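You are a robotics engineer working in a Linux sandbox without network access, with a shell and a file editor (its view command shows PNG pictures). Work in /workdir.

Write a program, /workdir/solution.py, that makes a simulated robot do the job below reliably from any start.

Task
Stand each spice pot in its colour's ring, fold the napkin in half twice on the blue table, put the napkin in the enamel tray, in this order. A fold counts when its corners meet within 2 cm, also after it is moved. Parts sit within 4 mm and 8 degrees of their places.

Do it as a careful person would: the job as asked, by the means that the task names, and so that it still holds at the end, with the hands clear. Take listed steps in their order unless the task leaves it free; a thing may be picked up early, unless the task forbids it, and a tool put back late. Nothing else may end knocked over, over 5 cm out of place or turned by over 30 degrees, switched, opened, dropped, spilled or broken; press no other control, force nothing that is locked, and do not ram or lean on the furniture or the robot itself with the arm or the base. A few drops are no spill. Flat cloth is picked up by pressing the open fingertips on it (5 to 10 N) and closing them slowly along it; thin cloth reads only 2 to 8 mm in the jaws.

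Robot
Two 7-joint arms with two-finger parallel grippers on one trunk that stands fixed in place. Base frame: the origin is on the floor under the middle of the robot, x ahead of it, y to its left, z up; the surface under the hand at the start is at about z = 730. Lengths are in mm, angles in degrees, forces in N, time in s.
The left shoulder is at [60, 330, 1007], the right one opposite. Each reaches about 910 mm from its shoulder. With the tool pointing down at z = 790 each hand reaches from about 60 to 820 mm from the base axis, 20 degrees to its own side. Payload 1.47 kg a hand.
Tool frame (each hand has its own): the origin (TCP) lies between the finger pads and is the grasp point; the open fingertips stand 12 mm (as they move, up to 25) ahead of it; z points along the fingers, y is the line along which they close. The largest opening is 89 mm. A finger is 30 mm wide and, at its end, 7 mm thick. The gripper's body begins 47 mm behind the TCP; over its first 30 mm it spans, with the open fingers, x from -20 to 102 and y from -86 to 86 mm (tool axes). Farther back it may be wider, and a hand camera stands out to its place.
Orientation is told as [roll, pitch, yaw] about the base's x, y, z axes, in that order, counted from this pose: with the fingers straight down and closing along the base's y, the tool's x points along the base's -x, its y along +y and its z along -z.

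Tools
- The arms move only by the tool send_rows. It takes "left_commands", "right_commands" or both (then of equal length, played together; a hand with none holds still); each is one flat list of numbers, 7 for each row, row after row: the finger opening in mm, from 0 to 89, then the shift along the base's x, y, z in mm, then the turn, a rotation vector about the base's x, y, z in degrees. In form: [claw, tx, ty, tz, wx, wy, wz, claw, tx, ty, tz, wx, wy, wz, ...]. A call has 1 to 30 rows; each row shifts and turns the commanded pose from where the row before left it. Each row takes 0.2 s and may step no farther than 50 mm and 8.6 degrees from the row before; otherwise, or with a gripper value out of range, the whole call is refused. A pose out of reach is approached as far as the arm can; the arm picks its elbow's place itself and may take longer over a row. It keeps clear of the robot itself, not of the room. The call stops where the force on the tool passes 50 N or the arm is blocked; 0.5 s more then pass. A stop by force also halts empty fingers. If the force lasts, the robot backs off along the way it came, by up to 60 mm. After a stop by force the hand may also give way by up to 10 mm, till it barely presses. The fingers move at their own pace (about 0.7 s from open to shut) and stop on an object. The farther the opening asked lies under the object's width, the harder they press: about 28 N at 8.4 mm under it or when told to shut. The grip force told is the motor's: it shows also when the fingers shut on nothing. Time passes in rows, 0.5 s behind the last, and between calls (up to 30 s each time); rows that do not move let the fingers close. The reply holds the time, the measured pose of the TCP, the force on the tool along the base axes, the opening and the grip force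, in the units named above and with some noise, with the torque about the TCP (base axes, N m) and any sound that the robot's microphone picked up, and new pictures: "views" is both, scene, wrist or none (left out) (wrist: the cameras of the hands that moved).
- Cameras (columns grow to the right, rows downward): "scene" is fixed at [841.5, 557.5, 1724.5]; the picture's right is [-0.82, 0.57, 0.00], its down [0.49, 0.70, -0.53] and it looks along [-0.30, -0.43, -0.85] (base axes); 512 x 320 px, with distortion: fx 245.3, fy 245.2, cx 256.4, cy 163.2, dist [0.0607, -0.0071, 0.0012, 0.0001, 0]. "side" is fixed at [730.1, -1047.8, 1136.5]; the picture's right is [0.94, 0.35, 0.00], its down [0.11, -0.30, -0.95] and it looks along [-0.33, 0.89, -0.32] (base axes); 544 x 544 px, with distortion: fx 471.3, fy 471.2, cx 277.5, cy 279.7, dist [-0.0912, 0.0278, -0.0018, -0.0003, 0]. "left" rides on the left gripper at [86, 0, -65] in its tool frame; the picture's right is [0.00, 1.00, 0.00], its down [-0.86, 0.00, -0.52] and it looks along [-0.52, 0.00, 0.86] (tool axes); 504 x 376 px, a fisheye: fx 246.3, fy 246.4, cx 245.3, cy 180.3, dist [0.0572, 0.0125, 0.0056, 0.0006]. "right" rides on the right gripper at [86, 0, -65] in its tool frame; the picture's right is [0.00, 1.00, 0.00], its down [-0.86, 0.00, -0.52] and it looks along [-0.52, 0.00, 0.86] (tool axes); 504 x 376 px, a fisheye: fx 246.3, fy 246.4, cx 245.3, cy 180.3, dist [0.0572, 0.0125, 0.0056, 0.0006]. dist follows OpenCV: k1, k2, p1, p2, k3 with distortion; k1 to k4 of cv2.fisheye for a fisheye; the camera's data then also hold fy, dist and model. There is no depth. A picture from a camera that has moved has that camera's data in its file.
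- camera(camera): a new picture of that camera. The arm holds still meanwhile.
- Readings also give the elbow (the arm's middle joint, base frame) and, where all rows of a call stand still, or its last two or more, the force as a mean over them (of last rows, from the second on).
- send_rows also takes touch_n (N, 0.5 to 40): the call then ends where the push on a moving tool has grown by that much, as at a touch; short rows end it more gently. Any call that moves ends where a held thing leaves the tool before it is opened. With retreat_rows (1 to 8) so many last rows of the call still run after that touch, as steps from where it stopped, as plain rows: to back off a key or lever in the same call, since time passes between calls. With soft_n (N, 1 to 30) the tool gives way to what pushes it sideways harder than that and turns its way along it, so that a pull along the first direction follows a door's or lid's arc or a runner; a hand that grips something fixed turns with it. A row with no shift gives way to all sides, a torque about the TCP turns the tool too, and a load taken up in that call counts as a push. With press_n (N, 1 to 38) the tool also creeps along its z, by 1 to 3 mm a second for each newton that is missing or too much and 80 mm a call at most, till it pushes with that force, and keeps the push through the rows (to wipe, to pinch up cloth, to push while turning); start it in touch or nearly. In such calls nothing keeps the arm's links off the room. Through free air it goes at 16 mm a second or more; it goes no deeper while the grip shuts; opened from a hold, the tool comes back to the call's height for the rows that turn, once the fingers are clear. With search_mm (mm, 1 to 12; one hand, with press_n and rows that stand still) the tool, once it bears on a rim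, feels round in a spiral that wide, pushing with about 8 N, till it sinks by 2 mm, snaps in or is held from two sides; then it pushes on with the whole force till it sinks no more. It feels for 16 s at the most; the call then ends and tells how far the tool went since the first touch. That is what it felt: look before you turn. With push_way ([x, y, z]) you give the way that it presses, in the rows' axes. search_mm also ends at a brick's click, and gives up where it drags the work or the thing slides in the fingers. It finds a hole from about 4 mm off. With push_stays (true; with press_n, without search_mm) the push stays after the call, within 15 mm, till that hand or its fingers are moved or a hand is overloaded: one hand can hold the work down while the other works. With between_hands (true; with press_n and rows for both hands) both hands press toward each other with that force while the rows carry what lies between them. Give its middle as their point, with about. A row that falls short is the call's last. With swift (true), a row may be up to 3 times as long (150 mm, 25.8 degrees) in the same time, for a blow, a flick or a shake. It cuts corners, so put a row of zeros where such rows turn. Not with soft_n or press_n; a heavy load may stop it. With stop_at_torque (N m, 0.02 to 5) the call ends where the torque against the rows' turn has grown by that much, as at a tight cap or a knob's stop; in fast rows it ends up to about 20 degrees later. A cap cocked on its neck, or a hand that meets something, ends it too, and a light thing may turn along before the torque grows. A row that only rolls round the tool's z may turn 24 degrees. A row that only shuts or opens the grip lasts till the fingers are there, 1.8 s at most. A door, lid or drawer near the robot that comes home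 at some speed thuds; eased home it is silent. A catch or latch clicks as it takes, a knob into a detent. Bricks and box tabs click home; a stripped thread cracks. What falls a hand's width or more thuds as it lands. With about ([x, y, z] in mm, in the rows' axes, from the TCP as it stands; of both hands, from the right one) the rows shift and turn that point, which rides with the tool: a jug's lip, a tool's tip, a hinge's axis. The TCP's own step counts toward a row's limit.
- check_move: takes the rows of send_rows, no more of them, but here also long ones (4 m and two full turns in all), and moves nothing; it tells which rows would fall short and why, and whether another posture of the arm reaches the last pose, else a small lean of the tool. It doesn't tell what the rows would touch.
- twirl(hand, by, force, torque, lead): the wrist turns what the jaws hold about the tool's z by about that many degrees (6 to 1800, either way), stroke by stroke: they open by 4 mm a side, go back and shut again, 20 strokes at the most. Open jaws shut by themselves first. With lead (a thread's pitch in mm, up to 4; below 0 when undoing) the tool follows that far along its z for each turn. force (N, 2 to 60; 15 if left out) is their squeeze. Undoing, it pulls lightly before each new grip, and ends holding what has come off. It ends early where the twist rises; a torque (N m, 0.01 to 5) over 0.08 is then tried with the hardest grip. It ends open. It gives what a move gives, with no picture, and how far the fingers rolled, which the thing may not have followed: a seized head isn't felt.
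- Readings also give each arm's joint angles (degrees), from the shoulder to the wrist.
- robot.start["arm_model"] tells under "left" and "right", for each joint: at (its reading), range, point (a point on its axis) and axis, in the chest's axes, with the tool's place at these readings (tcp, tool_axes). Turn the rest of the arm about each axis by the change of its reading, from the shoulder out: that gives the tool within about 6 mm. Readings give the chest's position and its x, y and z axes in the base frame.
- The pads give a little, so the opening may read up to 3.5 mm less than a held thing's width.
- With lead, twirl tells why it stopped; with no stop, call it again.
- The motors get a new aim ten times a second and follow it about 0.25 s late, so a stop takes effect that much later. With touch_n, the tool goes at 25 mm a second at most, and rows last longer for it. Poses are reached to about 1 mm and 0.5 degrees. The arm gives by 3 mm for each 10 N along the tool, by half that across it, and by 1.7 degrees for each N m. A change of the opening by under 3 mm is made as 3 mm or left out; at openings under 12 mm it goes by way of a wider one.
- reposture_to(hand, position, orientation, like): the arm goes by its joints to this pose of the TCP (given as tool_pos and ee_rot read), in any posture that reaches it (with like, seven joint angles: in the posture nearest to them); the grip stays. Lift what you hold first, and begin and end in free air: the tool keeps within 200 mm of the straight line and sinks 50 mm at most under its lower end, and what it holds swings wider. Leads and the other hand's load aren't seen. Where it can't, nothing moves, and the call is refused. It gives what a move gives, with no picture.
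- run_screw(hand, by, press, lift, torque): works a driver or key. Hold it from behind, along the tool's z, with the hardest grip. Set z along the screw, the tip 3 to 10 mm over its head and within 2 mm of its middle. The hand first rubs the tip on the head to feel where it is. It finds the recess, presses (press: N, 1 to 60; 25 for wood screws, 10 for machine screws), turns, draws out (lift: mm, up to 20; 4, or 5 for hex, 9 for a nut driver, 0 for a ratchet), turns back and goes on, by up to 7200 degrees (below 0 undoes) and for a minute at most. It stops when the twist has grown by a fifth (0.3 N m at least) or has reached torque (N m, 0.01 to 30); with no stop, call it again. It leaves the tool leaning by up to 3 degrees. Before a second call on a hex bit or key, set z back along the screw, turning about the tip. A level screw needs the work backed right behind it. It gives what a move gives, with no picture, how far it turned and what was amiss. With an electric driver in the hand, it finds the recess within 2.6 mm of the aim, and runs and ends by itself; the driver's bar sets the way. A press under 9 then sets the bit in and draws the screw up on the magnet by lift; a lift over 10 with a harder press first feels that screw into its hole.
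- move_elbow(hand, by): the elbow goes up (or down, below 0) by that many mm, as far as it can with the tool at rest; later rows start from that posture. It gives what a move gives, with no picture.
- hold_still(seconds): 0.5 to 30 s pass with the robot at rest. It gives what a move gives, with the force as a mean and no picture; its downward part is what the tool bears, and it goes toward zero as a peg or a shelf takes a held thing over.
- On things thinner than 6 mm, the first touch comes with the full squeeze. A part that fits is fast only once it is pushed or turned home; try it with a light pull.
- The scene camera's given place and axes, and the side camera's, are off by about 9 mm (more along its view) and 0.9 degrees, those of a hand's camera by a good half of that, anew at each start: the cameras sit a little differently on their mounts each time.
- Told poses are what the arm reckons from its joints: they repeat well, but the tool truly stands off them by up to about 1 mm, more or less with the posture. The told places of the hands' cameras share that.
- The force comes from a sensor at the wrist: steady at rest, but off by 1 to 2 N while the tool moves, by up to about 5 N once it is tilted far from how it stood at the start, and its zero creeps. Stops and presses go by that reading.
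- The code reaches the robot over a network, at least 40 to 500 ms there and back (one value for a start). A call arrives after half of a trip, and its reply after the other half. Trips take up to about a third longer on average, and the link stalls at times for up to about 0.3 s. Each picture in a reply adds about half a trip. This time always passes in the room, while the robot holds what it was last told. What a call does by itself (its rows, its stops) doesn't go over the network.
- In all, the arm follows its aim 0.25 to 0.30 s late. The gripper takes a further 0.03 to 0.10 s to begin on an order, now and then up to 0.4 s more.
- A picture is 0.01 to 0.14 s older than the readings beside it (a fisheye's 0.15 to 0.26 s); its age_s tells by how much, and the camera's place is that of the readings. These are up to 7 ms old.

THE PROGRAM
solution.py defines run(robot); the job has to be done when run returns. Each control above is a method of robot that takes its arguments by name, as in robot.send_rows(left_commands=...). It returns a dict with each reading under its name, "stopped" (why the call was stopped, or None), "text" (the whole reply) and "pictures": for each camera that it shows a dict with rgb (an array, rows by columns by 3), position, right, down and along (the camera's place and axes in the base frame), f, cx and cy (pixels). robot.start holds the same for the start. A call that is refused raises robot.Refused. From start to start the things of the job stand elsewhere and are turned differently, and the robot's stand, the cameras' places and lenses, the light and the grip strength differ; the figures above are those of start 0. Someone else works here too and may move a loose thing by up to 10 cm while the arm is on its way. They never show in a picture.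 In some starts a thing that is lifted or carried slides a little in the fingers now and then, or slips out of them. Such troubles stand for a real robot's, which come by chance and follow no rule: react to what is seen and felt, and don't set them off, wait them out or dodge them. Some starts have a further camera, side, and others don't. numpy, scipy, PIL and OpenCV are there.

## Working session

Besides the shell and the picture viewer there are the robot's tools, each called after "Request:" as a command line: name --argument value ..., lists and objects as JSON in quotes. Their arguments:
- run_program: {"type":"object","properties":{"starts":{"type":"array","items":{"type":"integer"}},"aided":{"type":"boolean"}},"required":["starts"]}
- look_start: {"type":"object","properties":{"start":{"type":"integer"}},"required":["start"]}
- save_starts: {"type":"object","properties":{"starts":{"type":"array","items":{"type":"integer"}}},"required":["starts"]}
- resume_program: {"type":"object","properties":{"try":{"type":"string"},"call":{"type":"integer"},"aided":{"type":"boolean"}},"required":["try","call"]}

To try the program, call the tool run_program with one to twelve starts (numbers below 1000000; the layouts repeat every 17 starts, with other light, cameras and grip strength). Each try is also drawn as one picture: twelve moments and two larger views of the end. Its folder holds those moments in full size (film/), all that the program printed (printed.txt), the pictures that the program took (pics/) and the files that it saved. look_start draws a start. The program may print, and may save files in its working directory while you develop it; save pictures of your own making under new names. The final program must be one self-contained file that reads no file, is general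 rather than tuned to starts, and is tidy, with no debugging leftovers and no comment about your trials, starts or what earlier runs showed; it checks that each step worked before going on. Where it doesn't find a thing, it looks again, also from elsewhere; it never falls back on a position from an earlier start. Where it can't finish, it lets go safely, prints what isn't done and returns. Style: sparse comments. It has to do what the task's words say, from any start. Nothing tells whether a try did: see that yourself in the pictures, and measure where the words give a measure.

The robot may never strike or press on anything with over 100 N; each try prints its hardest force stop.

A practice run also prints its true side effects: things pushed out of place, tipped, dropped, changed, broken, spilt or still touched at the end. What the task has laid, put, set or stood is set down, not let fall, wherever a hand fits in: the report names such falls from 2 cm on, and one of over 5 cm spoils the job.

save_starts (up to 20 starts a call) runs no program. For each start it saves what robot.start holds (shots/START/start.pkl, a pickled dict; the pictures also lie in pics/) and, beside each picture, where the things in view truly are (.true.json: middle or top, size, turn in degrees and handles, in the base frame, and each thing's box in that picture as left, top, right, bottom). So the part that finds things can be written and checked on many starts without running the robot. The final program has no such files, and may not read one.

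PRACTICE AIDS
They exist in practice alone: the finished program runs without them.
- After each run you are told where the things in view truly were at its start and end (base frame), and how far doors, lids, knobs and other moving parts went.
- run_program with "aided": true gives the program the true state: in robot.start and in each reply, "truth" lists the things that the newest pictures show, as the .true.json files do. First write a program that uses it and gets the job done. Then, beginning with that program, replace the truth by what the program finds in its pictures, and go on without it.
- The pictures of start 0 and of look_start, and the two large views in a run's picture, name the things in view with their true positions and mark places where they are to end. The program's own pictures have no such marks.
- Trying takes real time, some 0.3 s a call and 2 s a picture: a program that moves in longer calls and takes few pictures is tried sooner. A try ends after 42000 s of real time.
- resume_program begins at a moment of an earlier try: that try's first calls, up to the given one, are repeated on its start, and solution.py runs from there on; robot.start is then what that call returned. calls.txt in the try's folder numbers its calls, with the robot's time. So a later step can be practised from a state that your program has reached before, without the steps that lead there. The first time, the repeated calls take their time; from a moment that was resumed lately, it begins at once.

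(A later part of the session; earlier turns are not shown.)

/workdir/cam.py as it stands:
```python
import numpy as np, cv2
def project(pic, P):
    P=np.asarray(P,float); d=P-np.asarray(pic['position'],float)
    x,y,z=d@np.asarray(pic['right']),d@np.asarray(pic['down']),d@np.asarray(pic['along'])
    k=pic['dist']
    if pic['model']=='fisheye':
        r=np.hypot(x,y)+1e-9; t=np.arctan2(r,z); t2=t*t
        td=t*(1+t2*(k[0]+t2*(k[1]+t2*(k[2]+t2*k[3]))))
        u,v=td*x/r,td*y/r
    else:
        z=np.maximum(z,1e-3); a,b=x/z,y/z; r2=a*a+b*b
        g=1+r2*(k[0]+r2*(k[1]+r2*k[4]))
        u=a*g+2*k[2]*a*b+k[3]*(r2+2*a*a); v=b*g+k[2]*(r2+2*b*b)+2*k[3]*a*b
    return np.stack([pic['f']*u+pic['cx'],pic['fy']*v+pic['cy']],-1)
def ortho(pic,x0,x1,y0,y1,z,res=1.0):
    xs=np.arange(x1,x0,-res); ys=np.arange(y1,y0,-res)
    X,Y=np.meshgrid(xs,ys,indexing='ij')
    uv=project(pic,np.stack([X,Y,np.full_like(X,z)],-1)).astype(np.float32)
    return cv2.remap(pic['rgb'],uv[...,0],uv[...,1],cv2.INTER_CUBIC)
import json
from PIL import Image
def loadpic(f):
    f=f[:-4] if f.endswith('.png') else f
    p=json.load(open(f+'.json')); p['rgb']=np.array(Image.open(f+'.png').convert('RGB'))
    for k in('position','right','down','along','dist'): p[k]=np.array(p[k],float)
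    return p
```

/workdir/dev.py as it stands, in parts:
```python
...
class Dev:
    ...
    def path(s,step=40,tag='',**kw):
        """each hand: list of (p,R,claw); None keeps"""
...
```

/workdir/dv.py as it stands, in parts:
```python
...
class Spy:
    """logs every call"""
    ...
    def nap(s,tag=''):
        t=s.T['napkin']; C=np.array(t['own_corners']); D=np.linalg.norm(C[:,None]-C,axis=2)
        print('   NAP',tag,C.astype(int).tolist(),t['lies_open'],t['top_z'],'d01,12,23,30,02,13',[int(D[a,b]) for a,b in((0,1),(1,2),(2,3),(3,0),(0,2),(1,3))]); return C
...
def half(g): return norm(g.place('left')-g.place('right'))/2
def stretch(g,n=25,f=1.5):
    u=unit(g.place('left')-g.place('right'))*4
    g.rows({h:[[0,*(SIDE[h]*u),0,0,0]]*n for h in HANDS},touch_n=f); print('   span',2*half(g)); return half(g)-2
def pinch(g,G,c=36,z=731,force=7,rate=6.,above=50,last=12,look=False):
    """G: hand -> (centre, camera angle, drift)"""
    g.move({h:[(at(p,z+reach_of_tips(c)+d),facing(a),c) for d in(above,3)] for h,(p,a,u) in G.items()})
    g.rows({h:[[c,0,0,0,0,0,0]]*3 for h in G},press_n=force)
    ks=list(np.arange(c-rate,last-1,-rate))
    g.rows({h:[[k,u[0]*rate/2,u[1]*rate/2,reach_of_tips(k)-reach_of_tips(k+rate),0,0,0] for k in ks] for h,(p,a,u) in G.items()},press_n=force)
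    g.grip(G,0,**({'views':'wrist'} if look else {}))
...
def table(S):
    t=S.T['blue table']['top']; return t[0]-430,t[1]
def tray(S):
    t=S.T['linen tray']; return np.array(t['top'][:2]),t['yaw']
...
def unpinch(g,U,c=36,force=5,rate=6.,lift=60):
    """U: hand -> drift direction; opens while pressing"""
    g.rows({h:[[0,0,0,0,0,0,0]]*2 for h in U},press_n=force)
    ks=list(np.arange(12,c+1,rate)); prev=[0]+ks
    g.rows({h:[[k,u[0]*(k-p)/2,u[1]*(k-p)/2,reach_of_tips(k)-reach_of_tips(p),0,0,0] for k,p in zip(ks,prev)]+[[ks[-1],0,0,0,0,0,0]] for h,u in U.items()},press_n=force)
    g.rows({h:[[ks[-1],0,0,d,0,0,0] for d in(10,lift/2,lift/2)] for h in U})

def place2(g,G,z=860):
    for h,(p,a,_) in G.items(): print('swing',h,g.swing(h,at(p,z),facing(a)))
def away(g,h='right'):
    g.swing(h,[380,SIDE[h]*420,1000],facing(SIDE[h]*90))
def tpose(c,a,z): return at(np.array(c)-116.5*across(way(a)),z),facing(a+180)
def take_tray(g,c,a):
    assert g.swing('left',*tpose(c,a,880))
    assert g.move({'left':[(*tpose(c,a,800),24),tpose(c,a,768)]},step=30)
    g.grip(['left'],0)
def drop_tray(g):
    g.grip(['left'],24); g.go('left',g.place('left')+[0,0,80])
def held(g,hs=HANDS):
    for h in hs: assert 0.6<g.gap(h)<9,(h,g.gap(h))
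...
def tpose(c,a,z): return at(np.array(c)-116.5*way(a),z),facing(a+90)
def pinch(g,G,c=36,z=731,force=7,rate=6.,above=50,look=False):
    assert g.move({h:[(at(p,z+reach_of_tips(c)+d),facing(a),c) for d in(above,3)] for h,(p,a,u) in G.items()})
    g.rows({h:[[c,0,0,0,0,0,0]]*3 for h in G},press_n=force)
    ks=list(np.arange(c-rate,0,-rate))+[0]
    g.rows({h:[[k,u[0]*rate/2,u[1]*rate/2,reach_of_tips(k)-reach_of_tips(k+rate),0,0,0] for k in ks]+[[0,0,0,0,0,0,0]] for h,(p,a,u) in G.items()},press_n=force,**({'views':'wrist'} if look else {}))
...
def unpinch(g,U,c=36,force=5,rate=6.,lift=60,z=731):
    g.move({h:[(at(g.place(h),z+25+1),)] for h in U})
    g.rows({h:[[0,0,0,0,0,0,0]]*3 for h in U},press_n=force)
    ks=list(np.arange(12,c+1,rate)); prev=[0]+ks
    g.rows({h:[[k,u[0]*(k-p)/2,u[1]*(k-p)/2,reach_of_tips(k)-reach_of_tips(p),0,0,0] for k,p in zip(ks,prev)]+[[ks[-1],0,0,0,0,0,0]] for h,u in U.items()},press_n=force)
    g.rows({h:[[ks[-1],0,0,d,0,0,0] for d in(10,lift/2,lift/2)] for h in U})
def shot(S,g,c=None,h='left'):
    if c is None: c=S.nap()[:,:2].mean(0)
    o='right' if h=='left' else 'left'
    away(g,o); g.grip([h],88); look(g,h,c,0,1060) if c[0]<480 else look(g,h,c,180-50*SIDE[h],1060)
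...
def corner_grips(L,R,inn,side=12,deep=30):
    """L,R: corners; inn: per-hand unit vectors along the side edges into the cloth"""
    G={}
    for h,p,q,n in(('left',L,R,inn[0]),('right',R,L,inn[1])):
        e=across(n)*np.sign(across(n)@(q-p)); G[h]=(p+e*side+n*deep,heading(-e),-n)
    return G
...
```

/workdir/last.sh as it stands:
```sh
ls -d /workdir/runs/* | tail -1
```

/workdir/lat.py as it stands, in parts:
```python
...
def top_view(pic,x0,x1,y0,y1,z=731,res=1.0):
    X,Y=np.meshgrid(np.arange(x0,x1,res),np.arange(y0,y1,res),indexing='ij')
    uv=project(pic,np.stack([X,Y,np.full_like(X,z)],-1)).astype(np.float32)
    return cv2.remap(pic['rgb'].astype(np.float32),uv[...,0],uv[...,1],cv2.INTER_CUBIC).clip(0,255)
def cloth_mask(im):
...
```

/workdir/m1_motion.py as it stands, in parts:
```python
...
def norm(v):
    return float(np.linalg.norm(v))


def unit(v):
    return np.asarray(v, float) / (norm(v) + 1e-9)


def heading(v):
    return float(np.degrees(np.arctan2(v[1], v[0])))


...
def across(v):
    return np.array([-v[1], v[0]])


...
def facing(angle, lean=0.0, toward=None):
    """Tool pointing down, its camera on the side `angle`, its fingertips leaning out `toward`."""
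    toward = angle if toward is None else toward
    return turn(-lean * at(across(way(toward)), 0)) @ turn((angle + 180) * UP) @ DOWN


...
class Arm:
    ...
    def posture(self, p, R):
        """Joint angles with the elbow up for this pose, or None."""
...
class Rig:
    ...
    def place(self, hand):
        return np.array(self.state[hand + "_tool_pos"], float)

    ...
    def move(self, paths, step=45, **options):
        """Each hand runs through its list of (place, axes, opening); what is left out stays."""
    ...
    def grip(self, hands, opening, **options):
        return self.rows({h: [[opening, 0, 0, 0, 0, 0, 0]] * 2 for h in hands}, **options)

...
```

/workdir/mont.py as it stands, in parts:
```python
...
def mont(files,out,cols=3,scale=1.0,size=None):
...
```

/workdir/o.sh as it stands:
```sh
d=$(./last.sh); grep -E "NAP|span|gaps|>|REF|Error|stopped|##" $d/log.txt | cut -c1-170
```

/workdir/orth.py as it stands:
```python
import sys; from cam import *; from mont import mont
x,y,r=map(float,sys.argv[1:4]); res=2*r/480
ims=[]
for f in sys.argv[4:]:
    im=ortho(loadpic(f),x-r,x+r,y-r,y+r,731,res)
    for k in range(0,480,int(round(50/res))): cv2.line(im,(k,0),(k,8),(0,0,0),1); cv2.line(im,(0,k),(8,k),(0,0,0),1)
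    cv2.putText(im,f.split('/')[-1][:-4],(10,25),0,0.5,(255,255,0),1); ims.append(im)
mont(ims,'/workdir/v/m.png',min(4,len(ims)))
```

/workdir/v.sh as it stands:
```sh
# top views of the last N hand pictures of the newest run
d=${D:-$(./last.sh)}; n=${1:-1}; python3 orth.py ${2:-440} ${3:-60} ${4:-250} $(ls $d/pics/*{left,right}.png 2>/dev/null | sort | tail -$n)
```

```bash
cd /workdir && ./o.sh; bash v.sh 2 420 45 230
```

```text
   NAP  [[268, 204, 731], [365, -103, 756], [553, -83, 731], [590, 232, 731]] 0.8 759.0 d01,12,23,30,02,13 [322, 190, 317, 323, 404, 404]
   gaps [1.5, 7.3]
7 send touch_n=1.5 11s t76 stopped in row 3 (left hand): the force on the tool changed  |l [ 611  188 1068] y-90 F[ 0 -1 -1] gap1.5 g28 |r [ 611 -100 1066] y90 F[ 0  1 -1
   span 288.402929943508
   NAP hang [[621, 176, 1021], [607, -128, 1041], [619, -138, 783], [620, 168, 762]] 0.13 1058.0 d01,12,23,30,02,13 [304, 258, 306, 259, 394, 406]
   NAP laid [[284, 176, 738], [276, -126, 761], [528, -154, 731], [563, 179, 732]] 0.82 777.0 d01,12,23,30,02,13 [302, 255, 334, 279, 410, 419]
   NAP free [[250, 201, 738], [255, -121, 733], [528, -154, 731], [563, 179, 732]] 0.89 751.0 d01,12,23,30,02,13 [322, 274, 334, 313, 450, 429]
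   NAP  [[250, 201, 738], [255, -121, 733], [528, -154, 731], [563, 179, 732]] 0.89 751.0 d01,12,23,30,02,13 [322, 274, 334, 313, 450, 429]
   gaps [2.0, 4.4]
24 send touch_n=1.5 7s t113 stopped in row 5 (left hand): the force on the tool changed  |l [ 228  208 1066] y-90 F[ 0 -1 -1] gap2.0 g28 |r [ 228 -118 1068] y90 F[0 1 0] 
   span 325.30561015758707
   NAP hang [[234, 191, 755], [230, -119, 800], [231, -121, 1026], [236, 215, 1026]] 0.11 1059.0 d01,12,23,30,02,13 [313, 226, 336, 272, 413, 403]
   NAP laid [[281, 204, 734], [335, -114, 731], [565, -120, 742], [571, 213, 743]] 0.76 775.0 d01,12,23,30,02,13 [322, 230, 333, 290, 430, 403]
   NAP free [[281, 204, 734], [335, -114, 731], [605, -116, 731], [612, 210, 731]] 0.85 755.0 d01,12,23,30,02,13 [322, 270, 326, 331, 455, 426]
   NAP  [[281, 204, 734], [335, -114, 731], [605, -116, 731], [612, 210, 731]] 0.85 755.0 d01,12,23,30,02,13 [322, 270, 326, 331, 455, 426]
```

View /workdir/v/m.png

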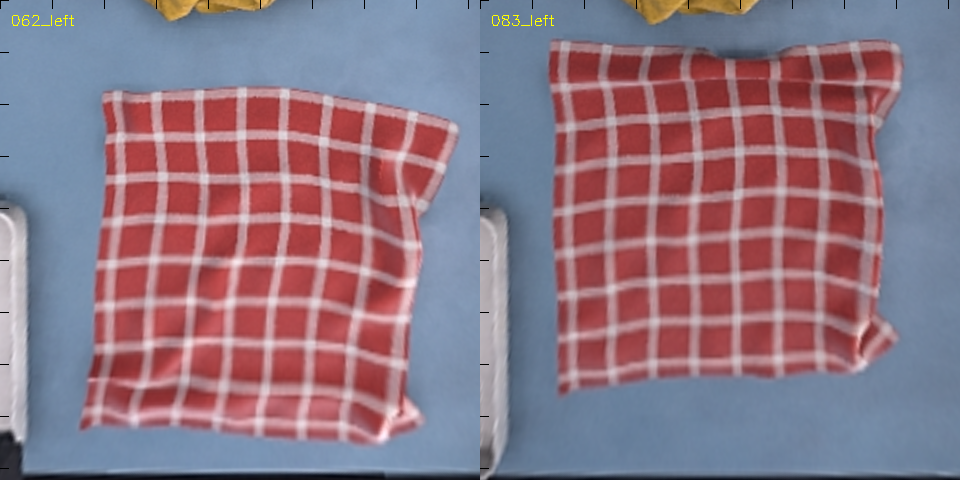

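```bash
cd /workdir && tail -1 runs/047_start5/calls.txt; cat >> dv.py <<'E'
def cam_for(g,h,p,o,spin):
    best=None
    for a in(heading(o)+90,heading(o)-90):
        q=g.arm[h].posture(at(p,760),facing(a))
        if q is None: continue
        q2=g.arm[h].posture(at([450,50+SIDE[h]*160],900),facing(a+spin))
        d=q2[6]-q[6]; cost=max(abs(q[6]),abs(q2[6]))+(999 if abs(d)>170 else 0)
        if best is None or cost<best[0]: best=(cost,a)
    print('   ## cam',h,best); return best[1]
def carry(g,A,path,w,**kw):
    """A: camera angle of each hand relative to the hand line; path: (xy,z of tips,phi,tilt)"""
    def pose(h,p,z,phi,t):
        R=facing(A[h]+phi,t,phi+90); return at(np.array(p,float)+SIDE[h]*w*way(phi),z)-R[:,2]*25,R
    return g.move({h:[pose(h,*s) for s in path] for h in HANDS},**kw)
def cycle(S,g,L,R,inn,flip,xn,yc,c=36,tip=10,ang=45,side=0):
    phi=heading(L-R)%360; phi=phi-360*(phi>270); G={}
    for h,p,q,n in(('left',L,R,inn[0]),('right',R,L,inn[1])):
        e=across(n)*np.sign(across(n)@(q-p)); i=n*np.cos(np.radians(ang))+e*np.sin(np.radians(ang))
        G[h]=(p+i*(tip+c/2),cam_for(g,h,p,-i,90-phi),-i)
    d=1 if (inn[0]@way(phi-90)<0)!=flip else -1
    place2(g,G); pinch(g,G,c=c,lean=0,force=10); held(g); S.nap('pinched')
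    A={h:G[h][1]-phi for h in G}; O={h:way(heading(G[h][2])+90-phi) for h in G}
    m=(g.place('left')+g.place('right'))[:2]/2; w=half(g)-5; Lh=340-(tip+c)*np.cos(np.radians(ang))
    x0=xn+215-d*175; t=-15*(d<0); P=lambda s:np.array([x0+d*s,yc])
    assert carry(g,A,[(m,780,phi,0),((m+P(0))/2,930,(phi+90)/2,t),(P(-20),731+Lh+25,90,t)],w); w=stretch(g,12); S.nap('hang')
    assert carry(g,A,[(P(-25),731+Lh+3,90,t),(P(30),731+Lh-25,90,t),(P(Lh-25),770,90,0),(P(Lh+22),760,90,0)],w,step=35); S.nap('laid')
    if flip:
        assert carry(g,A,[(P(Lh+30),742,90,0)],w); g.grip(HANDS,50); g.move({h:[(g.place(h)+[20*d,0,60],)] for h in HANDS})
    else:
        assert carry(g,A,[(P(Lh+15),734,90,0)],w,step=10); unpinch(g,O,c=c+6,force=8)
    return S.nap('free')[:,:2]
E
cat > solution.py <<'E'
import sys; sys.path.insert(0,'/workdir')
from dv import *
def run(robot):
    S=Spy(robot); g=Rig(S); C=S.nap()[:,:2]; xn=210; yc=45
    C=cycle(S,g,C[3],C[2],[unit(C[0]-C[3]),unit(C[1]-C[2])],False,xn,yc); shot(S,g)
    C=cycle(S,g,C[1],C[2],[unit(C[0]-C[1]),unit(C[3]-C[2])],False,xn,yc); shot(S,g)
E
```

```text
61 128.6 s camera
```

Request:
resume_program --try "047_start5" --call 61 --aided true

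```text
start 5: the program crashed; ended at 176 s after 20 calls; force stops 0; side effects: none; picture: runs/048_start5/film.png
truly, at the start (base frame, mm): spice stand middle [548.0, -306.0, 743.0], turned -89.0 degrees; salt pot middle [447.0, -472.0, 758.0], turned 93.0 degrees; pepper pot middle [526.0, -462.0, 758.0], turned -37.0 degrees; chilli pot middle [431.0, -278.0, 758.0], turned -115.0 degrees; turmeric pot middle [618.0, -467.0, 758.0], turned 65.0 degrees; coriander pot middle [743.0, -465.0, 758.0], turned -32.0 degrees; cumin pot middle [463.0, -546.0, 758.0], turned -77.0 degrees; ginger pot middle [567.0, -519.0, 758.0], turned -179.0 degrees; cloves pot middle [350.0, -302.0, 758.0], turned 116.0 degrees; napkin middle [679.0, 411.0, 749.0], its own corners [[565.0, 458.0, 735.0], [634.0, 261.0, 735.0], [787.0, 335.0, 735.0], [718.0, 545.0, 735.0]], 39% lying open; blue table top [640.0, 45.0, 730.0], turned -90.0 degrees; linen tray top [681.0, 411.0, 734.0], turned -64.0 degrees; folded teal t-shirt middle [778.0, -262.0, 761.0], turned -89.0 degrees; folded teal t-shirt middle [789.0, -269.0, 740.0], turned -91.0 degrees
truly, at the end (base frame, mm): spice stand middle [548.0, -306.0, 743.0], turned -89.0 degrees; salt pot middle [447.0, -472.0, 758.0], turned 93.0 degrees; pepper pot middle [526.0, -462.0, 758.0], turned -37.0 degrees; chilli pot middle [431.0, -278.0, 758.0], turned -115.0 degrees; turmeric pot middle [618.0, -467.0, 758.0], turned 65.0 degrees; coriander pot middle [743.0, -465.0, 758.0], turned -32.0 degrees; cumin pot middle [463.0, -546.0, 758.0], turned -77.0 degrees; ginger pot middle [567.0, -519.0, 758.0], turned -179.0 degrees; cloves pot middle [350.0, -302.0, 758.0], turned 116.0 degrees; napkin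 middle [386.0, 177.0, 742.0], its own corners [[313.0, 70.0, 731.0], [218.0, 155.0, 733.0], [313.0, 168.0, 747.0], [588.0, 206.0, 731.0]], 38% lying open; blue table top [640.0, 45.0, 730.0], turned -90.0 degrees; linen tray top [344.0, 369.0, 734.0], turned -90.0 degrees; enamel tray middle [344.0, 369.0, 742.0], turned -90.0 degrees; yellow t-shirt middle [730.0, 53.0, 763.0], its own corners (two of the hem, then the upper outer ends) [[677.0, -26.0, 732.0], [657.0, 149.0, 735.0], [725.0, 120.0, 731.0], [733.0, 31.0, 731.0]], the middle of its top edge [747.0, 117.0, 732.0], 18% lying open
Traceback (most recent call last):
  File "solution.py", line 6, in run
    C=cycle(S,g,C[1],C[2],[unit(C[0]-C[1]),unit(C[3]-C[2])],False,xn,yc); shot(S,g)
  File "/workdir/dv.py", line 235, in cycle
    place2(g,G); pinch(g,G,c=c,lean=0,force=10); held(g); S.nap('pinched')
                 ~~~~~^^^^^^^^^^^^^^^^^^^^^^^^^
  File "/workdir/dv.py", line 139, in pinch
    assert g.move({h:[(p+UP*d,R,c) for d in(above,3)] for h,(p,R) in P.items()})
           ~~~~~~^^^^^^^^^^^^^^^^^^^^^^^^^^^^^^^^^^^^^^^^^^^^^^^^^^^^^^^^^^^^^^^
AssertionError
```

```bash
cd /workdir && ./o.sh; bash v.sh 2 420 45 230
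```

```text
   NAP  [[281, 204, 734], [335, -114, 731], [605, -116, 731], [612, 210, 731]] 0.85 755.0 d01,12,23,30,02,13 [322, 270, 326, 331, 455, 426]
   ## cam left (np.float64(31.699297644079138), -43.961519542179886)
   ## cam right (np.float64(23.120154868905843), 44.57559458063853)
   gaps [5.9, 0.9]
   NAP pinched [[289, 205, 734], [343, -115, 731], [596, -105, 730], [608, 197, 730]] 0.87 751.0 d01,12,23,30,02,13 [324, 253, 302, 319, 436, 409]
7 send touch_n=1.5 5s t150 stopped in row 5 (right hand): the force on the tool changed |l [ 226  195 1080] y138 F[ 0  0 -1] gap1.5 g28 |r [ 229 -106 1080] y-134 F[0 0 0]
   span 301.0163782919461
   NAP hang [[157, 304, 771], [198, -10, 750], [262, -75, 906], [232, 194, 1036]] 0.17 1058.0 d01,12,23,30,02,13 [317, 180, 300, 296, 415, 352]
   NAP laid [[313, 70, 731], [218, 155, 733], [313, 168, 747], [586, 192, 741]] 0.38 774.0 d01,12,23,30,02,13 [127, 96, 274, 299, 99, 369]
   NAP free [[313, 70, 731], [218, 155, 733], [313, 168, 747], [588, 206, 731]] 0.38 773.0 d01,12,23,30,02,13 [127, 96, 278, 306, 99, 373]
   NAP  [[313, 70, 731], [218, 155, 733], [313, 168, 747], [588, 206, 731]] 0.38 773.0 d01,12,23,30,02,13 [127, 96, 278, 306, 99, 373]
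   ## cam left (np.float64(141.1007799132019), -266.8201698801357)
   ## cam right (np.float64(79.78915786262064), -217.13258659260617)
19 reposture_to REFUSED it found no way there; nothing moved
     > right hand out of reach, approached as far as the arm can: row 11 (row 11: the arm would meet the robot's body; short by 10.0 mm and 2.0 degrees)
```

View /workdir/v/m.png

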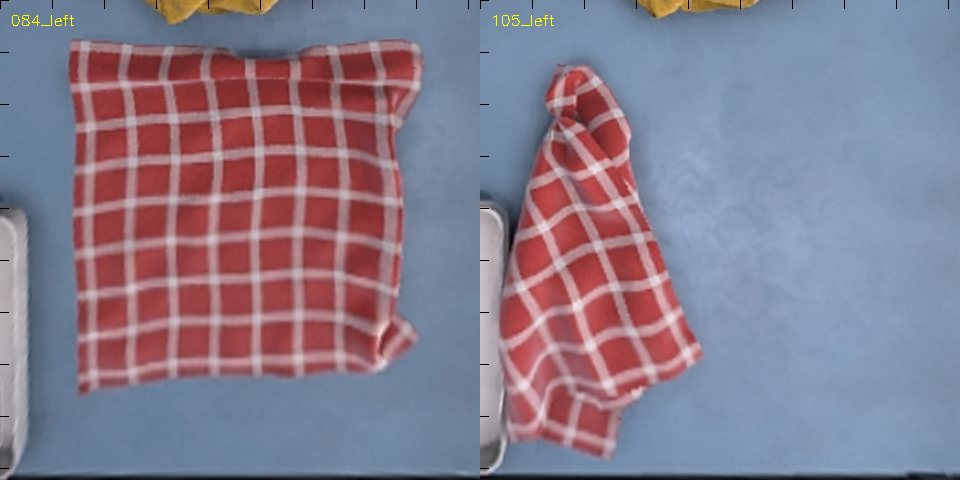

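```bash
cd /workdir && for d in runs/02[0-5]_* runs/028_* runs/029* runs/03[0-2]_*; do echo "$d $(grep NAP $d/log.txt | tail -1 | sed 's/.*\]\] //' )"; done; python3 - <<'E'
import glob
from cam import *; from mont import mont
ims=[]
for d in sorted(glob.glob('runs/02[0-3]_*')+glob.glob('runs/028_*')+glob.glob('runs/03[0-2]_*')):
    fs=sorted(glob.glob(d+'/pics/*left.png')+glob.glob(d+'/pics/*right.png'))
    if len(fs)<3: continue
    p=loadpic(fs[-1])
    if p['position'][2]<1000: continue
    im=ortho(p,200,760,-200,360,731,2.0); cv2.putText(im,d[5:],(5,15),0,0.5,(255,255,0),1); ims.append(im)
print(len(ims)); mont(ims,'v/m.png',5)
E
```

```text
runs/020_start5 0.12 958.0 {}
runs/021_start5 0.22 988.0 {}
runs/022_start13 0.39 786.0 {}
runs/023_start5 0.42 785.0 d01,12,23,30,02,13 [216, 177, 221, 183, 263, 302]
runs/024_start5 0.49 771.0 d01,12,23,30,02,13 [232, 288, 139, 204, 74, 427]
runs/025_start5 0.95 746.0 d01,12,23,30,02,13 [326, 302, 313, 308, 471, 410]
runs/028_start1 0.49 774.0 d01,12,23,30,02,13 [224, 266, 208, 217, 50, 422]
runs/028_start12 0.41 771.0 d01,12,23,30,02,13 [238, 270, 100, 199, 99, 339]
runs/028_start5 0.58 766.0 d01,12,23,30,02,13 [218, 239, 121, 293, 182, 350]
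runs/028_start9 0.36 783.0 d01,12,23,30,02,13 [208, 216, 179, 184, 17, 392]
runs/029_start5 0.45 783.0 d01,12,23,30,02,13 [227, 194, 219, 202, 286, 309]
runs/030_start5 0.29 777.0 d01,12,23,30,02,13 [105, 225, 329, 155, 247, 106]
runs/030_start9 0.44 784.0 d01,12,23,30,02,13 [229, 213, 214, 201, 296, 310]
runs/031_start5 0.67 775.0 d01,12,23,30,02,13 [157, 308, 274, 338, 408, 355]
runs/031_start9 0.32 773.0 d01,12,23,30,02,13 [181, 276, 113, 309, 422, 168]
runs/032_start0 0.43 767.0 d01,12,23,30,02,13 [305, 302, 165, 148, 160, 428]
runs/032_start1 0.47 764.0 d01,12,23,30,02,13 [293, 286, 195, 184, 11, 406]
runs/032_start13 
runs/032_start5 0.57 772.0 d01,12,23,30,02,13 [238, 38, 147, 227, 255, 170]
14
```

View /workdir/v/m.png

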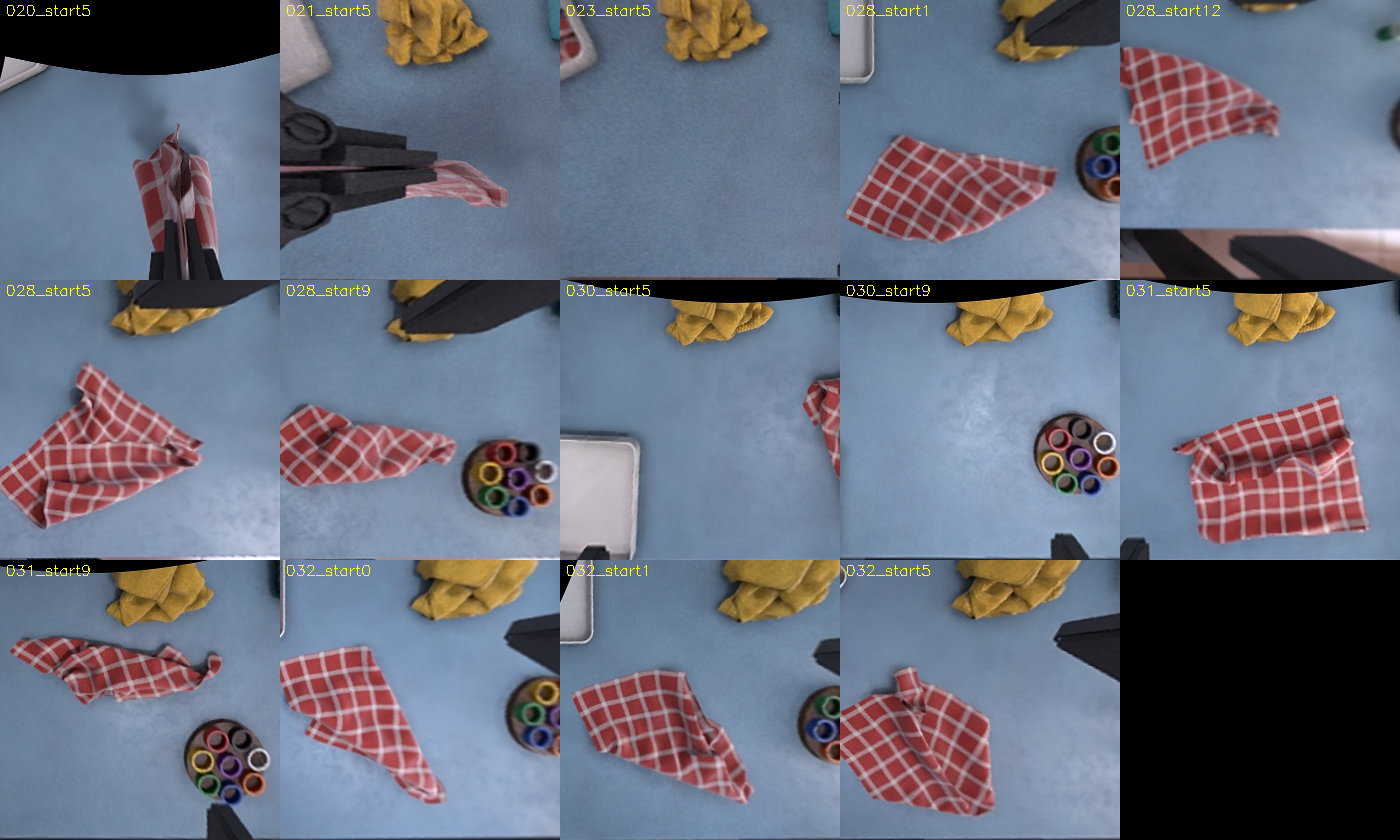

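```bash
cd /workdir && cat >> dv.py <<'E'
LAY=[(673,318),(484,248),(524,129),(632,366),(493,372),(681,411),(566,313),(682,400),(590,306),(666,388),(452,312),(529,266),(659,418),(521,295),(693,186),(638,304),(527,278)]
def layout(S): return int(np.argmin([norm(tray(S)[0]-p) for p in LAY]))
def lay(S,g,A,O,w,Lh,d,flip,xn,yc,c=42,drift=1):
    x0=xn+215-d*175; t=-15*(d<0); P=lambda s:np.array([x0+d*s,yc])
    assert carry(g,A,[(P(-20),731+Lh+25,90,t)],w); w=stretch(g,20,2); S.nap('hang')
    assert carry(g,A,[(P(-25),731+Lh+3,90,t),(P(30),731+Lh-25,90,t),(P(Lh-25),770,90,0),(P(Lh+22),760,90,0)],w,step=35); S.nap('laid')
    if flip:
        assert carry(g,A,[(P(Lh+30),742,90,0)],w); g.grip(HANDS,50); g.move({h:[(g.place(h)+[20*d,0,60],)] for h in HANDS})
    else:
        assert carry(g,A,[(P(Lh+15),734,90,0)],w,step=10); unpinch(g,O,c=c,force=8)
    return S.nap('free')[:,:2]
E
cat > solution.py <<'E'
import sys; sys.path.insert(0,'/workdir')
from dv import *
def run(robot):
    S=Spy(robot); g=Rig(S); k=layout(S); xn,cy=table(S); c,a=tray(S); sy=S.T['spice stand']['centre'][1]
    kind,flip={5:('A',0),8:('A',1),6:('B',0),16:('B',1)}[k]
    x=xn+140; y=min(385,cy+515); yc=max(sy+77+175,y-118-200); print('plan',y,yc)
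    away(g); take_tray(g,c,a)
    assert g.move({'left':[tpose((c+[x+60,y])/2,(a-180)/2,768.5),tpose([x,y],-180,768.5)]},step=25); drop_tray(g)
    c,a=tray(S); C=S.nap()[:,:2]; u=way(a); v=across(u); print('   ##',(C-c)@np.array([u,v]).T)
    v2=(C[2]-c)@v; v1=(C[1]-c)@v
    if kind=='A': G={'right':(c+92*u+min(v2-30,74)*v,heading(-u),v),'left':(c+92*u+max(v1+30,-74)*v,heading(-u),-v)}
    else: G={'right':(c+77*u+min(v2-14,92)*v,heading(v),u),'left':(c+77*u+max(v1+14,-92)*v,heading(-v),-u*-1)}
    place2(g,G); pinch(g,G,c=42,z=735,lean=3,force=9); held(g,G)
    m=(g.place('left')+g.place('right'))[:2]/2; A={h:G[h][1]-90 for h in G}; w=half(g)
    assert carry(g,A,[(m,815,90,0)],w); assert carry(g,A,[(m+[20,-40],980,90,0),(m+[30,-140],1060,90,0)],w+25)
    lay(S,g,A,{h:G[h][2] for h in G},w+25,300,1 if flip else -1,flip,xn,yc); shot(S,g)
E
cat > oo.sh <<'E'
n=$(./last.sh | sed 's/_start.*//'); for d in ${n}_start*; do echo "== ${d##*/}"; grep -E "${1:-NAP (hang|free)|span|gaps|>|REF|Error|##}" $d/log.txt | cut -c1-170; done
E
cat > vv.py <<'E'
import glob,sys,subprocess
from cam import *; from mont import mont
d=subprocess.check_output('./last.sh',shell=True).decode().strip().split('_start')[0]
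n=int(sys.argv[1]); half=float(sys.argv[2]) if len(sys.argv)>2 else 230; px=int(sys.argv[3]) if len(sys.argv)>3 else 400
from lat import cloth_mask, top_view
ims=[]
for r in sorted(glob.glob(d+'_start*')):
    fs=sorted(glob.glob(r+'/pics/*left.png')+glob.glob(r+'/pics/*right.png'),key=lambda f:int(f.split('/')[-1].split('_')[0]))
    fs=[f for f in fs if not f.split('/')[-1].startswith('000')][-n:]
    for f in fs:
        p=loadpic(f)
        try:
            m,_=cloth_mask(top_view(p,150,850,-350,650,731,1.0)); q=np.argwhere(m); c=(q.min(0)+q.max(0))/2+[150,-350]
        except Exception: c=[450,50]
        im=ortho(p,c[0]-half,c[0]+half,c[1]-half,c[1]+half,731,2*half/px); cv2.putText(im,r.split('/')[-1]+' '+f.split('/')[-1][:-4],(5,15),0,0.5,(255,255,0),1); ims.append(im)
mont(ims,'v/m.png',min(len(ims),int(sys.argv[4]) if len(sys.argv)>4 else 4))
E
chmod +x oo.sh
```

```text
(no output)
```

Request:
run_program --starts '[5,8,6,16]' --aided true

```text
start 5: the program crashed; ended at 38 s after 13 calls; force stops 0; side effects: napkin is still touched; picture: runs/049_start5/film.png
truly, at the start (base frame, mm): spice stand middle [548.0, -306.0, 743.0], turned -89.0 degrees; salt pot middle [447.0, -472.0, 758.0], turned 93.0 degrees; pepper pot middle [526.0, -462.0, 758.0], turned -37.0 degrees; chilli pot middle [431.0, -278.0, 758.0], turned -115.0 degrees; turmeric pot middle [618.0, -467.0, 758.0], turned 65.0 degrees; coriander pot middle [743.0, -465.0, 758.0], turned -32.0 degrees; cumin pot middle [463.0, -546.0, 758.0], turned -77.0 degrees; ginger pot middle [567.0, -519.0, 758.0], turned -179.0 degrees; cloves pot middle [350.0, -302.0, 758.0], turned 116.0 degrees; napkin middle [679.0, 411.0, 749.0], its own corners [[565.0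, 458.0, 735.0], [634.0, 261.0, 735.0], [787.0, 335.0, 735.0], [718.0, 545.0, 735.0]], 39% lying open; blue table top [640.0, 45.0, 730.0], turned -90.0 degrees; linen tray top [681.0, 411.0, 734.0], turned -64.0 degrees; folded teal t-shirt middle [778.0, -262.0, 761.0], turned -89.0 degrees; folded teal t-shirt middle [789.0, -269.0, 740.0], turned -91.0 degrees
truly, at the end (base frame, mm): spice stand middle [548.0, -306.0, 743.0], turned -89.0 degrees; salt pot middle [447.0, -472.0, 758.0], turned 93.0 degrees; pepper pot middle [526.0, -462.0, 758.0], turned -37.0 degrees; chilli pot middle [431.0, -278.0, 758.0], turned -115.0 degrees; turmeric pot middle [618.0, -467.0, 758.0], turned 65.0 degrees; coriander pot middle [743.0, -465.0, 758.0], turned -32.0 degrees; cumin pot middle [463.0, -546.0, 758.0], turned -77.0 degrees; ginger pot middle [567.0, -519.0, 758.0], turned -179.0 degrees; cloves pot middle [350.0, -302.0, 758.0], turned 116.0 degrees; napkin middle [354.0, 384.0, 754.0], its own corners [[464.0, 477.0, 735.0], [237.0, 497.0, 735.0], [237.0, 306.0, 771.0], [448.0, 272.0, 735.0]], 44% lying open; blue table top [640.0, 45.0, 730.0], turned -90.0 degrees; linen tray top [349.0, 384.0, 734.0], turned 180.0 degrees; enamel tray middle [349.0, 384.0, 742.0], turned 180.0 degrees
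Traceback (most recent call last):
  File "solution.py", line 15, in run
    assert carry(g,A,[(m,815,90,0)],w); assert carry(g,A,[(m+[20,-40],980,90,0),(m+[30,-140],1060,90,0)],w+25)
           ~~~~~^^^^^^^^^^^^^^^^^^^^^^
AssertionError

start 8: the program crashed; ended at 32 s after 13 calls; force stops 0; side effects: none; picture: runs/049_start8/film.png
truly, at the start (base frame, mm): spice stand middle [463.0, -309.0, 743.0], turned 7.0 degrees; salt pot middle [652.0, -610.0, 758.0], turned -149.0 degrees; pepper pot middle [482.0, -529.0, 758.0], turned -37.0 degrees; chilli pot middle [557.0, -586.0, 758.0], turned 148.0 degrees; turmeric pot middle [560.0, -439.0, 758.0], turned -60.0 degrees; coriander pot middle [583.0, -658.0, 758.0], turned 180.0 degrees; cumin pot middle [417.0, -495.0, 758.0], turned -132.0 degrees; ginger pot middle [371.0, -621.0, 758.0], turned 168.0 degrees; cloves pot middle [270.0, -444.0, 758.0], turned 153.0 degrees; napkin middle [588.0, 308.0, 749.0], its own corners [[506.0, 398.0, 735.0], [484.0, 191.0, 735.0], [654.0, 193.0, 735.0], [681.0, 412.0, 735.0]], 39% lying open; blue table top [640.0, -105.0, 730.0], turned -90.0 degrees; linen tray top [590.0, 306.0, 734.0], turned -89.0 degrees; yellow t-shirt middle [730.0, -97.0, 763.0], its own corners (two of the hem, then the upper outer ends) [[677.0, -176.0, 732.0], [657.0, -1.0, 735.0], [725.0, -30.0, 731.0], [733.0, -119.0, 731.0]], the middle of its top edge [747.0, -33.0, 732.0], 18% lying open; inner sleeve middle [470.0, -815.0, 767.0], turned 0.0 degrees; enamel tray middle [590.0, 306.0, 742.0], turned -89.0 degrees
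truly, at the end (base frame, mm): spice stand middle [463.0, -309.0, 743.0], turned 7.0 degrees; salt pot middle [652.0, -610.0, 758.0], turned -149.0 degrees; pepper pot middle [482.0, -529.0, 758.0], turned -37.0 degrees; chilli pot middle [557.0, -586.0, 758.0], turned 148.0 degrees; turmeric pot middle [560.0, -439.0, 758.0], turned -60.0 degrees; coriander pot middle [583.0, -658.0, 758.0], turned 180.0 degrees; cumin pot middle [417.0, -495.0, 758.0], turned -132.0 degrees; ginger pot middle [371.0, -621.0, 758.0], turned 168.0 degrees; cloves pot middle [270.0, -444.0, 758.0], turned 153.0 degrees; napkin middle [353.0, 384.0, 748.0], its own corners [[464.0, 478.0, 735.0], [236.0, 497.0, 735.0], [239.0, 299.0, 735.0], [450.0, 272.0, 735.0]], 45% lying open; blue table top [640.0, -105.0, 730.0], turned -90.0 degrees; linen tray top [350.0, 383.0, 734.0], turned -180.0 degrees; enamel tray middle [350.0, 383.0, 742.0], turned -180.0 degrees; door lever middle [-41.0, 682.0, 1021.0], turned to -0.0 degrees (shut 0.0, open 40.0)
truly, parts that move: door lever turns from 0 (shut) to 40 (open) degrees: -0 at the start, -0 to -0 on the way, -0 at the end
Traceback (most recent call last):
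  File "solution.py", line 15, in run
    assert carry(g,A,[(m,815,90,0)],w); assert carry(g,A,[(m+[20,-40],980,90,0),(m+[30,-140],1060,90,0)],w+25)
           ~~~~~^^^^^^^^^^^^^^^^^^^^^^
AssertionError

start 6: the program ran to its end; ended at 70 s after 26 calls; force stops 0; side effects: none; picture: runs/049_start6/film.png
truly, at the start (base frame, mm): spice stand middle [494.0, -321.0, 743.0], turned 5.0 degrees; salt pot middle [272.0, -456.0, 758.0], turned -80.0 degrees; pepper pot middle [495.0, -532.0, 758.0], turned 64.0 degrees; chilli pot middle [408.0, -513.0, 758.0], turned 58.0 degrees; turmeric pot middle [505.0, -459.0, 758.0], turned 19.0 degrees; coriander pot middle [735.0, -555.0, 758.0], turned 35.0 degrees; cumin pot middle [642.0, -549.0, 758.0], turned -63.0 degrees; ginger pot middle [464.0, -597.0, 758.0], turned 33.0 degrees; cloves pot middle [565.0, -655.0, 758.0], turned 108.0 degrees; napkin middle [565.0, 315.0, 749.0], its own corners [[544.0, 436.0, 735.0], [416.0, 271.0, 735.0], [561.0, 183.0, 735.0], [699.0, 355.0, 735.0]], 39% lying open; blue table top [640.0, -55.0, 730.0], turned -90.0 degrees; linen tray top [566.0, 313.0, 734.0], turned -121.0 degrees; enamel tray middle [566.0, 313.0, 742.0], turned -121.0 degrees
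truly, at the end (base frame, mm): spice stand middle [494.0, -321.0, 743.0], turned 5.0 degrees; salt pot middle [272.0, -456.0, 758.0], turned -80.0 degrees; pepper pot middle [495.0, -532.0, 758.0], turned 64.0 degrees; chilli pot middle [408.0, -513.0, 758.0], turned 58.0 degrees; turmeric pot middle [505.0, -459.0, 758.0], turned 19.0 degrees; coriander pot middle [735.0, -555.0, 758.0], turned 35.0 degrees; cumin pot middle [642.0, -549.0, 758.0], turned -63.0 degrees; ginger pot middle [464.0, -597.0, 758.0], turned 33.0 degrees; cloves pot middle [565.0, -655.0, 758.0], turned 108.0 degrees; napkin middle [394.0, 45.0, 734.0], its own corners [[562.0, 216.0, 739.0], [231.0, 197.0, 731.0], [262.0, -86.0, 731.0], [534.0, -16.0, 731.0]], 85% lying open; blue table top [640.0, -55.0, 730.0], turned -90.0 degrees; linen tray top [349.0, 384.0, 734.0], turned 180.0 degrees; yellow t-shirt middle [730.0, -47.0, 763.0], its own corners (two of the hem, then the upper outer ends) [[677.0, -126.0, 732.0], [657.0, 50.0, 735.0], [725.0, 20.0, 731.0], [733.0, -69.0, 731.0]], the middle of its top edge [747.0, 17.0, 732.0], 18% lying open; inner sleeve middle [470.0, -765.0, 767.0], turned 0.0 degrees
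truly, parts that move: door lever turns from 0 (shut) to 40 (open) degrees: -0 at the start, -0 to -0 on the way, -0 at the end

start 16: the program ran to its end; ended at 63 s after 24 calls; force stops 0; side effects: none; picture: runs/049_start16/film.png
truly, at the start (base frame, mm): spice stand middle [515.0, -252.0, 743.0], turned -7.0 degrees; salt pot middle [471.0, -522.0, 758.0], turned 3.0 degrees; pepper pot middle [625.0, -544.0, 758.0], turned 117.0 degrees; chilli pot middle [393.0, -359.0, 758.0], turned -164.0 degrees; turmeric pot middle [545.0, -506.0, 758.0], turned -131.0 degrees; coriander pot middle [652.0, -609.0, 758.0], turned 18.0 degrees; cumin pot middle [405.0, -569.0, 758.0], turned -68.0 degrees; ginger pot middle [550.0, -565.0, 758.0], turned 7.0 degrees; cloves pot middle [822.0, -533.0, 758.0], turned 72.0 degrees; napkin middle [525.0, 279.0, 749.0], its own corners [[441.0, 368.0, 735.0], [423.0, 161.0, 735.0], [593.0, 166.0, 735.0], [615.0, 386.0, 735.0]], 39% lying open; blue table top [640.0, -55.0, 730.0], turned -90.0 degrees; linen tray top [527.0, 278.0, 734.0], turned -88.0 degrees; enamel tray middle [527.0, 278.0, 742.0], turned -88.0 degrees; yellow t-shirt middle [730.0, -47.0, 763.0], its own corners (two of the hem, then the upper outer ends) [[677.0, -126.0, 732.0], [657.0, 49.0, 735.0], [725.0, 20.0, 731.0], [733.0, -69.0, 731.0]], the middle of its top edge [747.0, 17.0, 732.0], 18% lying open; folded teal t-shirt middle [778.0, -362.0, 761.0], turned -89.0 degrees
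truly, at the end (base frame, mm): spice stand middle [515.0, -252.0, 743.0], turned -7.0 degrees; salt pot middle [471.0, -522.0, 758.0], turned 3.0 degrees; pepper pot middle [625.0, -544.0, 758.0], turned 117.0 degrees; chilli pot middle [393.0, -359.0, 758.0], turned -164.0 degrees; turmeric pot middle [545.0, -506.0, 758.0], turned -131.0 degrees; coriander pot middle [652.0, -609.0, 758.0], turned 18.0 degrees; cumin pot middle [405.0, -569.0, 758.0], turned -68.0 degrees; ginger pot middle [550.0, -565.0, 758.0], turned 7.0 degrees; cloves pot middle [822.0, -533.0, 758.0], turned 72.0 degrees; napkin middle [484.0, 55.0, 733.0], its own corners [[330.0, 237.0, 731.0], [541.0, 184.0, 763.0], [569.0, -86.0, 732.0], [315.0, -99.0, 731.0]], 82% lying open; blue table top [640.0, -55.0, 730.0], turned -90.0 degrees; linen tray top [350.0, 385.0, 734.0], turned 180.0 degrees; yellow t-shirt middle [730.0, -47.0, 763.0], its own corners (two of the hem, then the upper outer ends) [[677.0, -126.0, 732.0], [657.0, 49.0, 735.0], [725.0, 20.0, 731.0], [733.0, -69.0, 731.0]], the middle of its top edge [747.0, 17.0, 732.0], 18% lying open; inner sleeve middle [470.0, -765.0, 767.0], turned 0.0 degrees
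```

```bash
cd /workdir && ./oo.sh; python3 vv.py 1
```

```text
== 049_start16
   ## [[-115.  -94.]
   gaps [2.0, 2.0]
   span 225.50321505468608
   NAP hang [[211, 172, 782], [194, 171, 1027], [214, -78, 1031], [223, -64, 762]] 0.1 1071.0 d01,12,23,30,02,13 [245, 249, 269, 237, 352, 355]
   NAP free [[330, 237, 731], [541, 184, 763], [569, -86, 732], [315, -99, 731]] 0.82 763.0 d01,12,23,30,02,13 [219, 273, 254, 336, 401, 363]
== 049_start5
   ## [[-116.  -93.]
9 reposture_to REFUSED it found no way there; nothing moved
   gaps [6.8, 7.7]
== 049_start6
   ## [[-115.  -94.]
8 reposture_to REFUSED it found no way there; nothing moved
   gaps [4.2, 1.9]
   span 226.60028684889173
   NAP hang [[627, 199, 765], [619, 199, 1038], [615, -87, 1016], [628, -65, 768]] 0.1 1070.0 d01,12,23,30,02,13 [273, 286, 249, 264, 380, 377]
   NAP free [[562, 216, 739], [231, 197, 731], [262, -86, 731], [534, -16, 731]] 0.85 750.0 d01,12,23,30,02,13 [331, 284, 280, 233, 425, 370]
== 049_start8
   ## [[-114.  -95.]
9 reposture_to REFUSED it found no way there; nothing moved
   gaps [8.1, 7.5]
```

View /workdir/v/m.png

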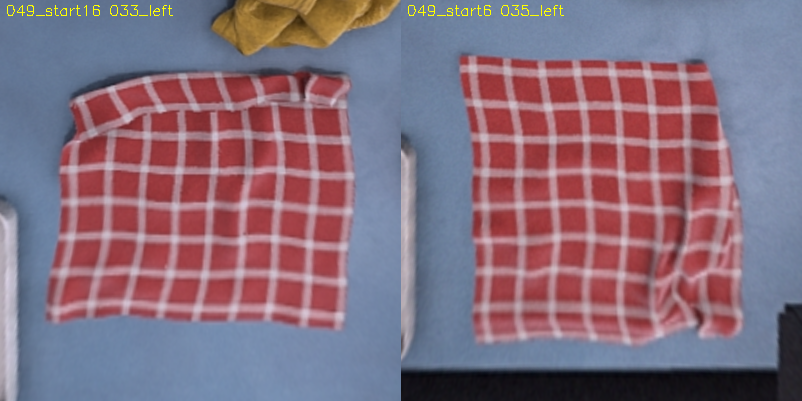

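```bash
cd /workdir && tail -6 runs/049_start5/log.txt | cut -c1-230; grep -A1 -E "touch_n" runs/049_start16/log.txt runs/049_start6/log.txt | cut -c1-260
```

```text
swing left False
10 send  4s t26  |l [259 460 764] y-179 F[ 8 -3 -2] gap42.5 g0 |r [250 330 766] y-179 F[-8  3  1] gap42.9 g2
11 send press_n=9 7s t28  |l [261 461 759] y-179 F[ 6 -1  8] gap43.1 g2 |r [251 330 761] y-179 F[-6  2  5] gap42.5 g1
12 send press_n=9 45s t36  |l [258 460 762] y-180 F[0 1 7] gap7.7 g10 |r [259 330 762] y-180 F[0 0 9] gap6.8 g24
   gaps [6.8, 7.7]
13 send  5s t38 stopped in row 2 (left hand): the held thing left the tool;  |l [256 459 836] y180 F[0 0 0] gap0.0 g22 |r [257 326 831] y-180 F[0 0 0] gap2.0 g10
runs/049_start16/log.txt:16 send touch_n=2 6s t47 stopped in row 4 (right hand): the force on the tool changed |l [ 230  180 1082] y-90 F[ 0 -1  0] gap2.0 g8 |r [ 230  -46 1083] y90 F[0 1 0] gap2.0 g28
runs/049_start16/log.txt-   span 225.50321505468608
--
runs/049_start6/log.txt:16 send touch_n=2 8s t49 stopped in row 4 (left hand): the force on the tool changed  |l [ 613  180 1080] y-90 F[ 0 -2  0] gap1.9 g28 |r [ 613  -46 1080] y90 F[1 2 0] gap1.9 g28
runs/049_start6/log.txt-   span 226.60028684889173
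```

```bash
cd /workdir && tail -1 runs/049_start16/calls.txt; cat >> dv.py <<'E'
def cycle(S,g,L,R,inn,flip,xn,yc,c=40,deep=28,side=10,lat=0.35):
    phi=heading(L-R)%360; phi=phi-360*(phi>270); G=corner_grips(L,R,inn,side,deep)
    d=1 if (inn[0]@way(phi-90)<0)!=flip else -1
    place2(g,G); pinch(g,G,c=c,lean=0,force=10); held(g); S.nap('pinched')
    A={h:90-90*SIDE[h] for h in G}; m=(g.place('left')+g.place('right'))[:2]/2; w=half(g)-5; Lh=340-deep-c/2
    x0=xn+215-d*175; t=-15*(d<0)
    assert carry(g,A,[(m,780,phi,0),((m+[x0,yc])/2,930,(phi+90)/2,t)],w)
    return lay(S,g,A,{h:np.array([d,SIDE[h]*lat]) for h in G},w,Lh,d,flip,xn,yc,c+2)
def edge(S,g,i,j,flip,xn,yc,**kw):
    C=S.nap()[:,:2]; k=(2*i-j)%4; l=(2*j-i)%4
    n=across(unit(C[i]-C[j])); n=n*np.sign(n@(C[k]-C[i]))
    return cycle(S,g,C[i],C[j],[unit(unit(C[k]-C[i])+n),unit(unit(C[l]-C[j])+n)],flip,xn,yc,**kw)
E
cat > solution.py <<'E'
import sys; sys.path.insert(0,'/workdir')
from dv import *
def run(robot):
    S=Spy(robot); g=Rig(S); xn=210; yc=45
    edge(S,g,0,3,False,xn,yc); shot(S,g)
E
```

```text
24 63.2 s camera
```

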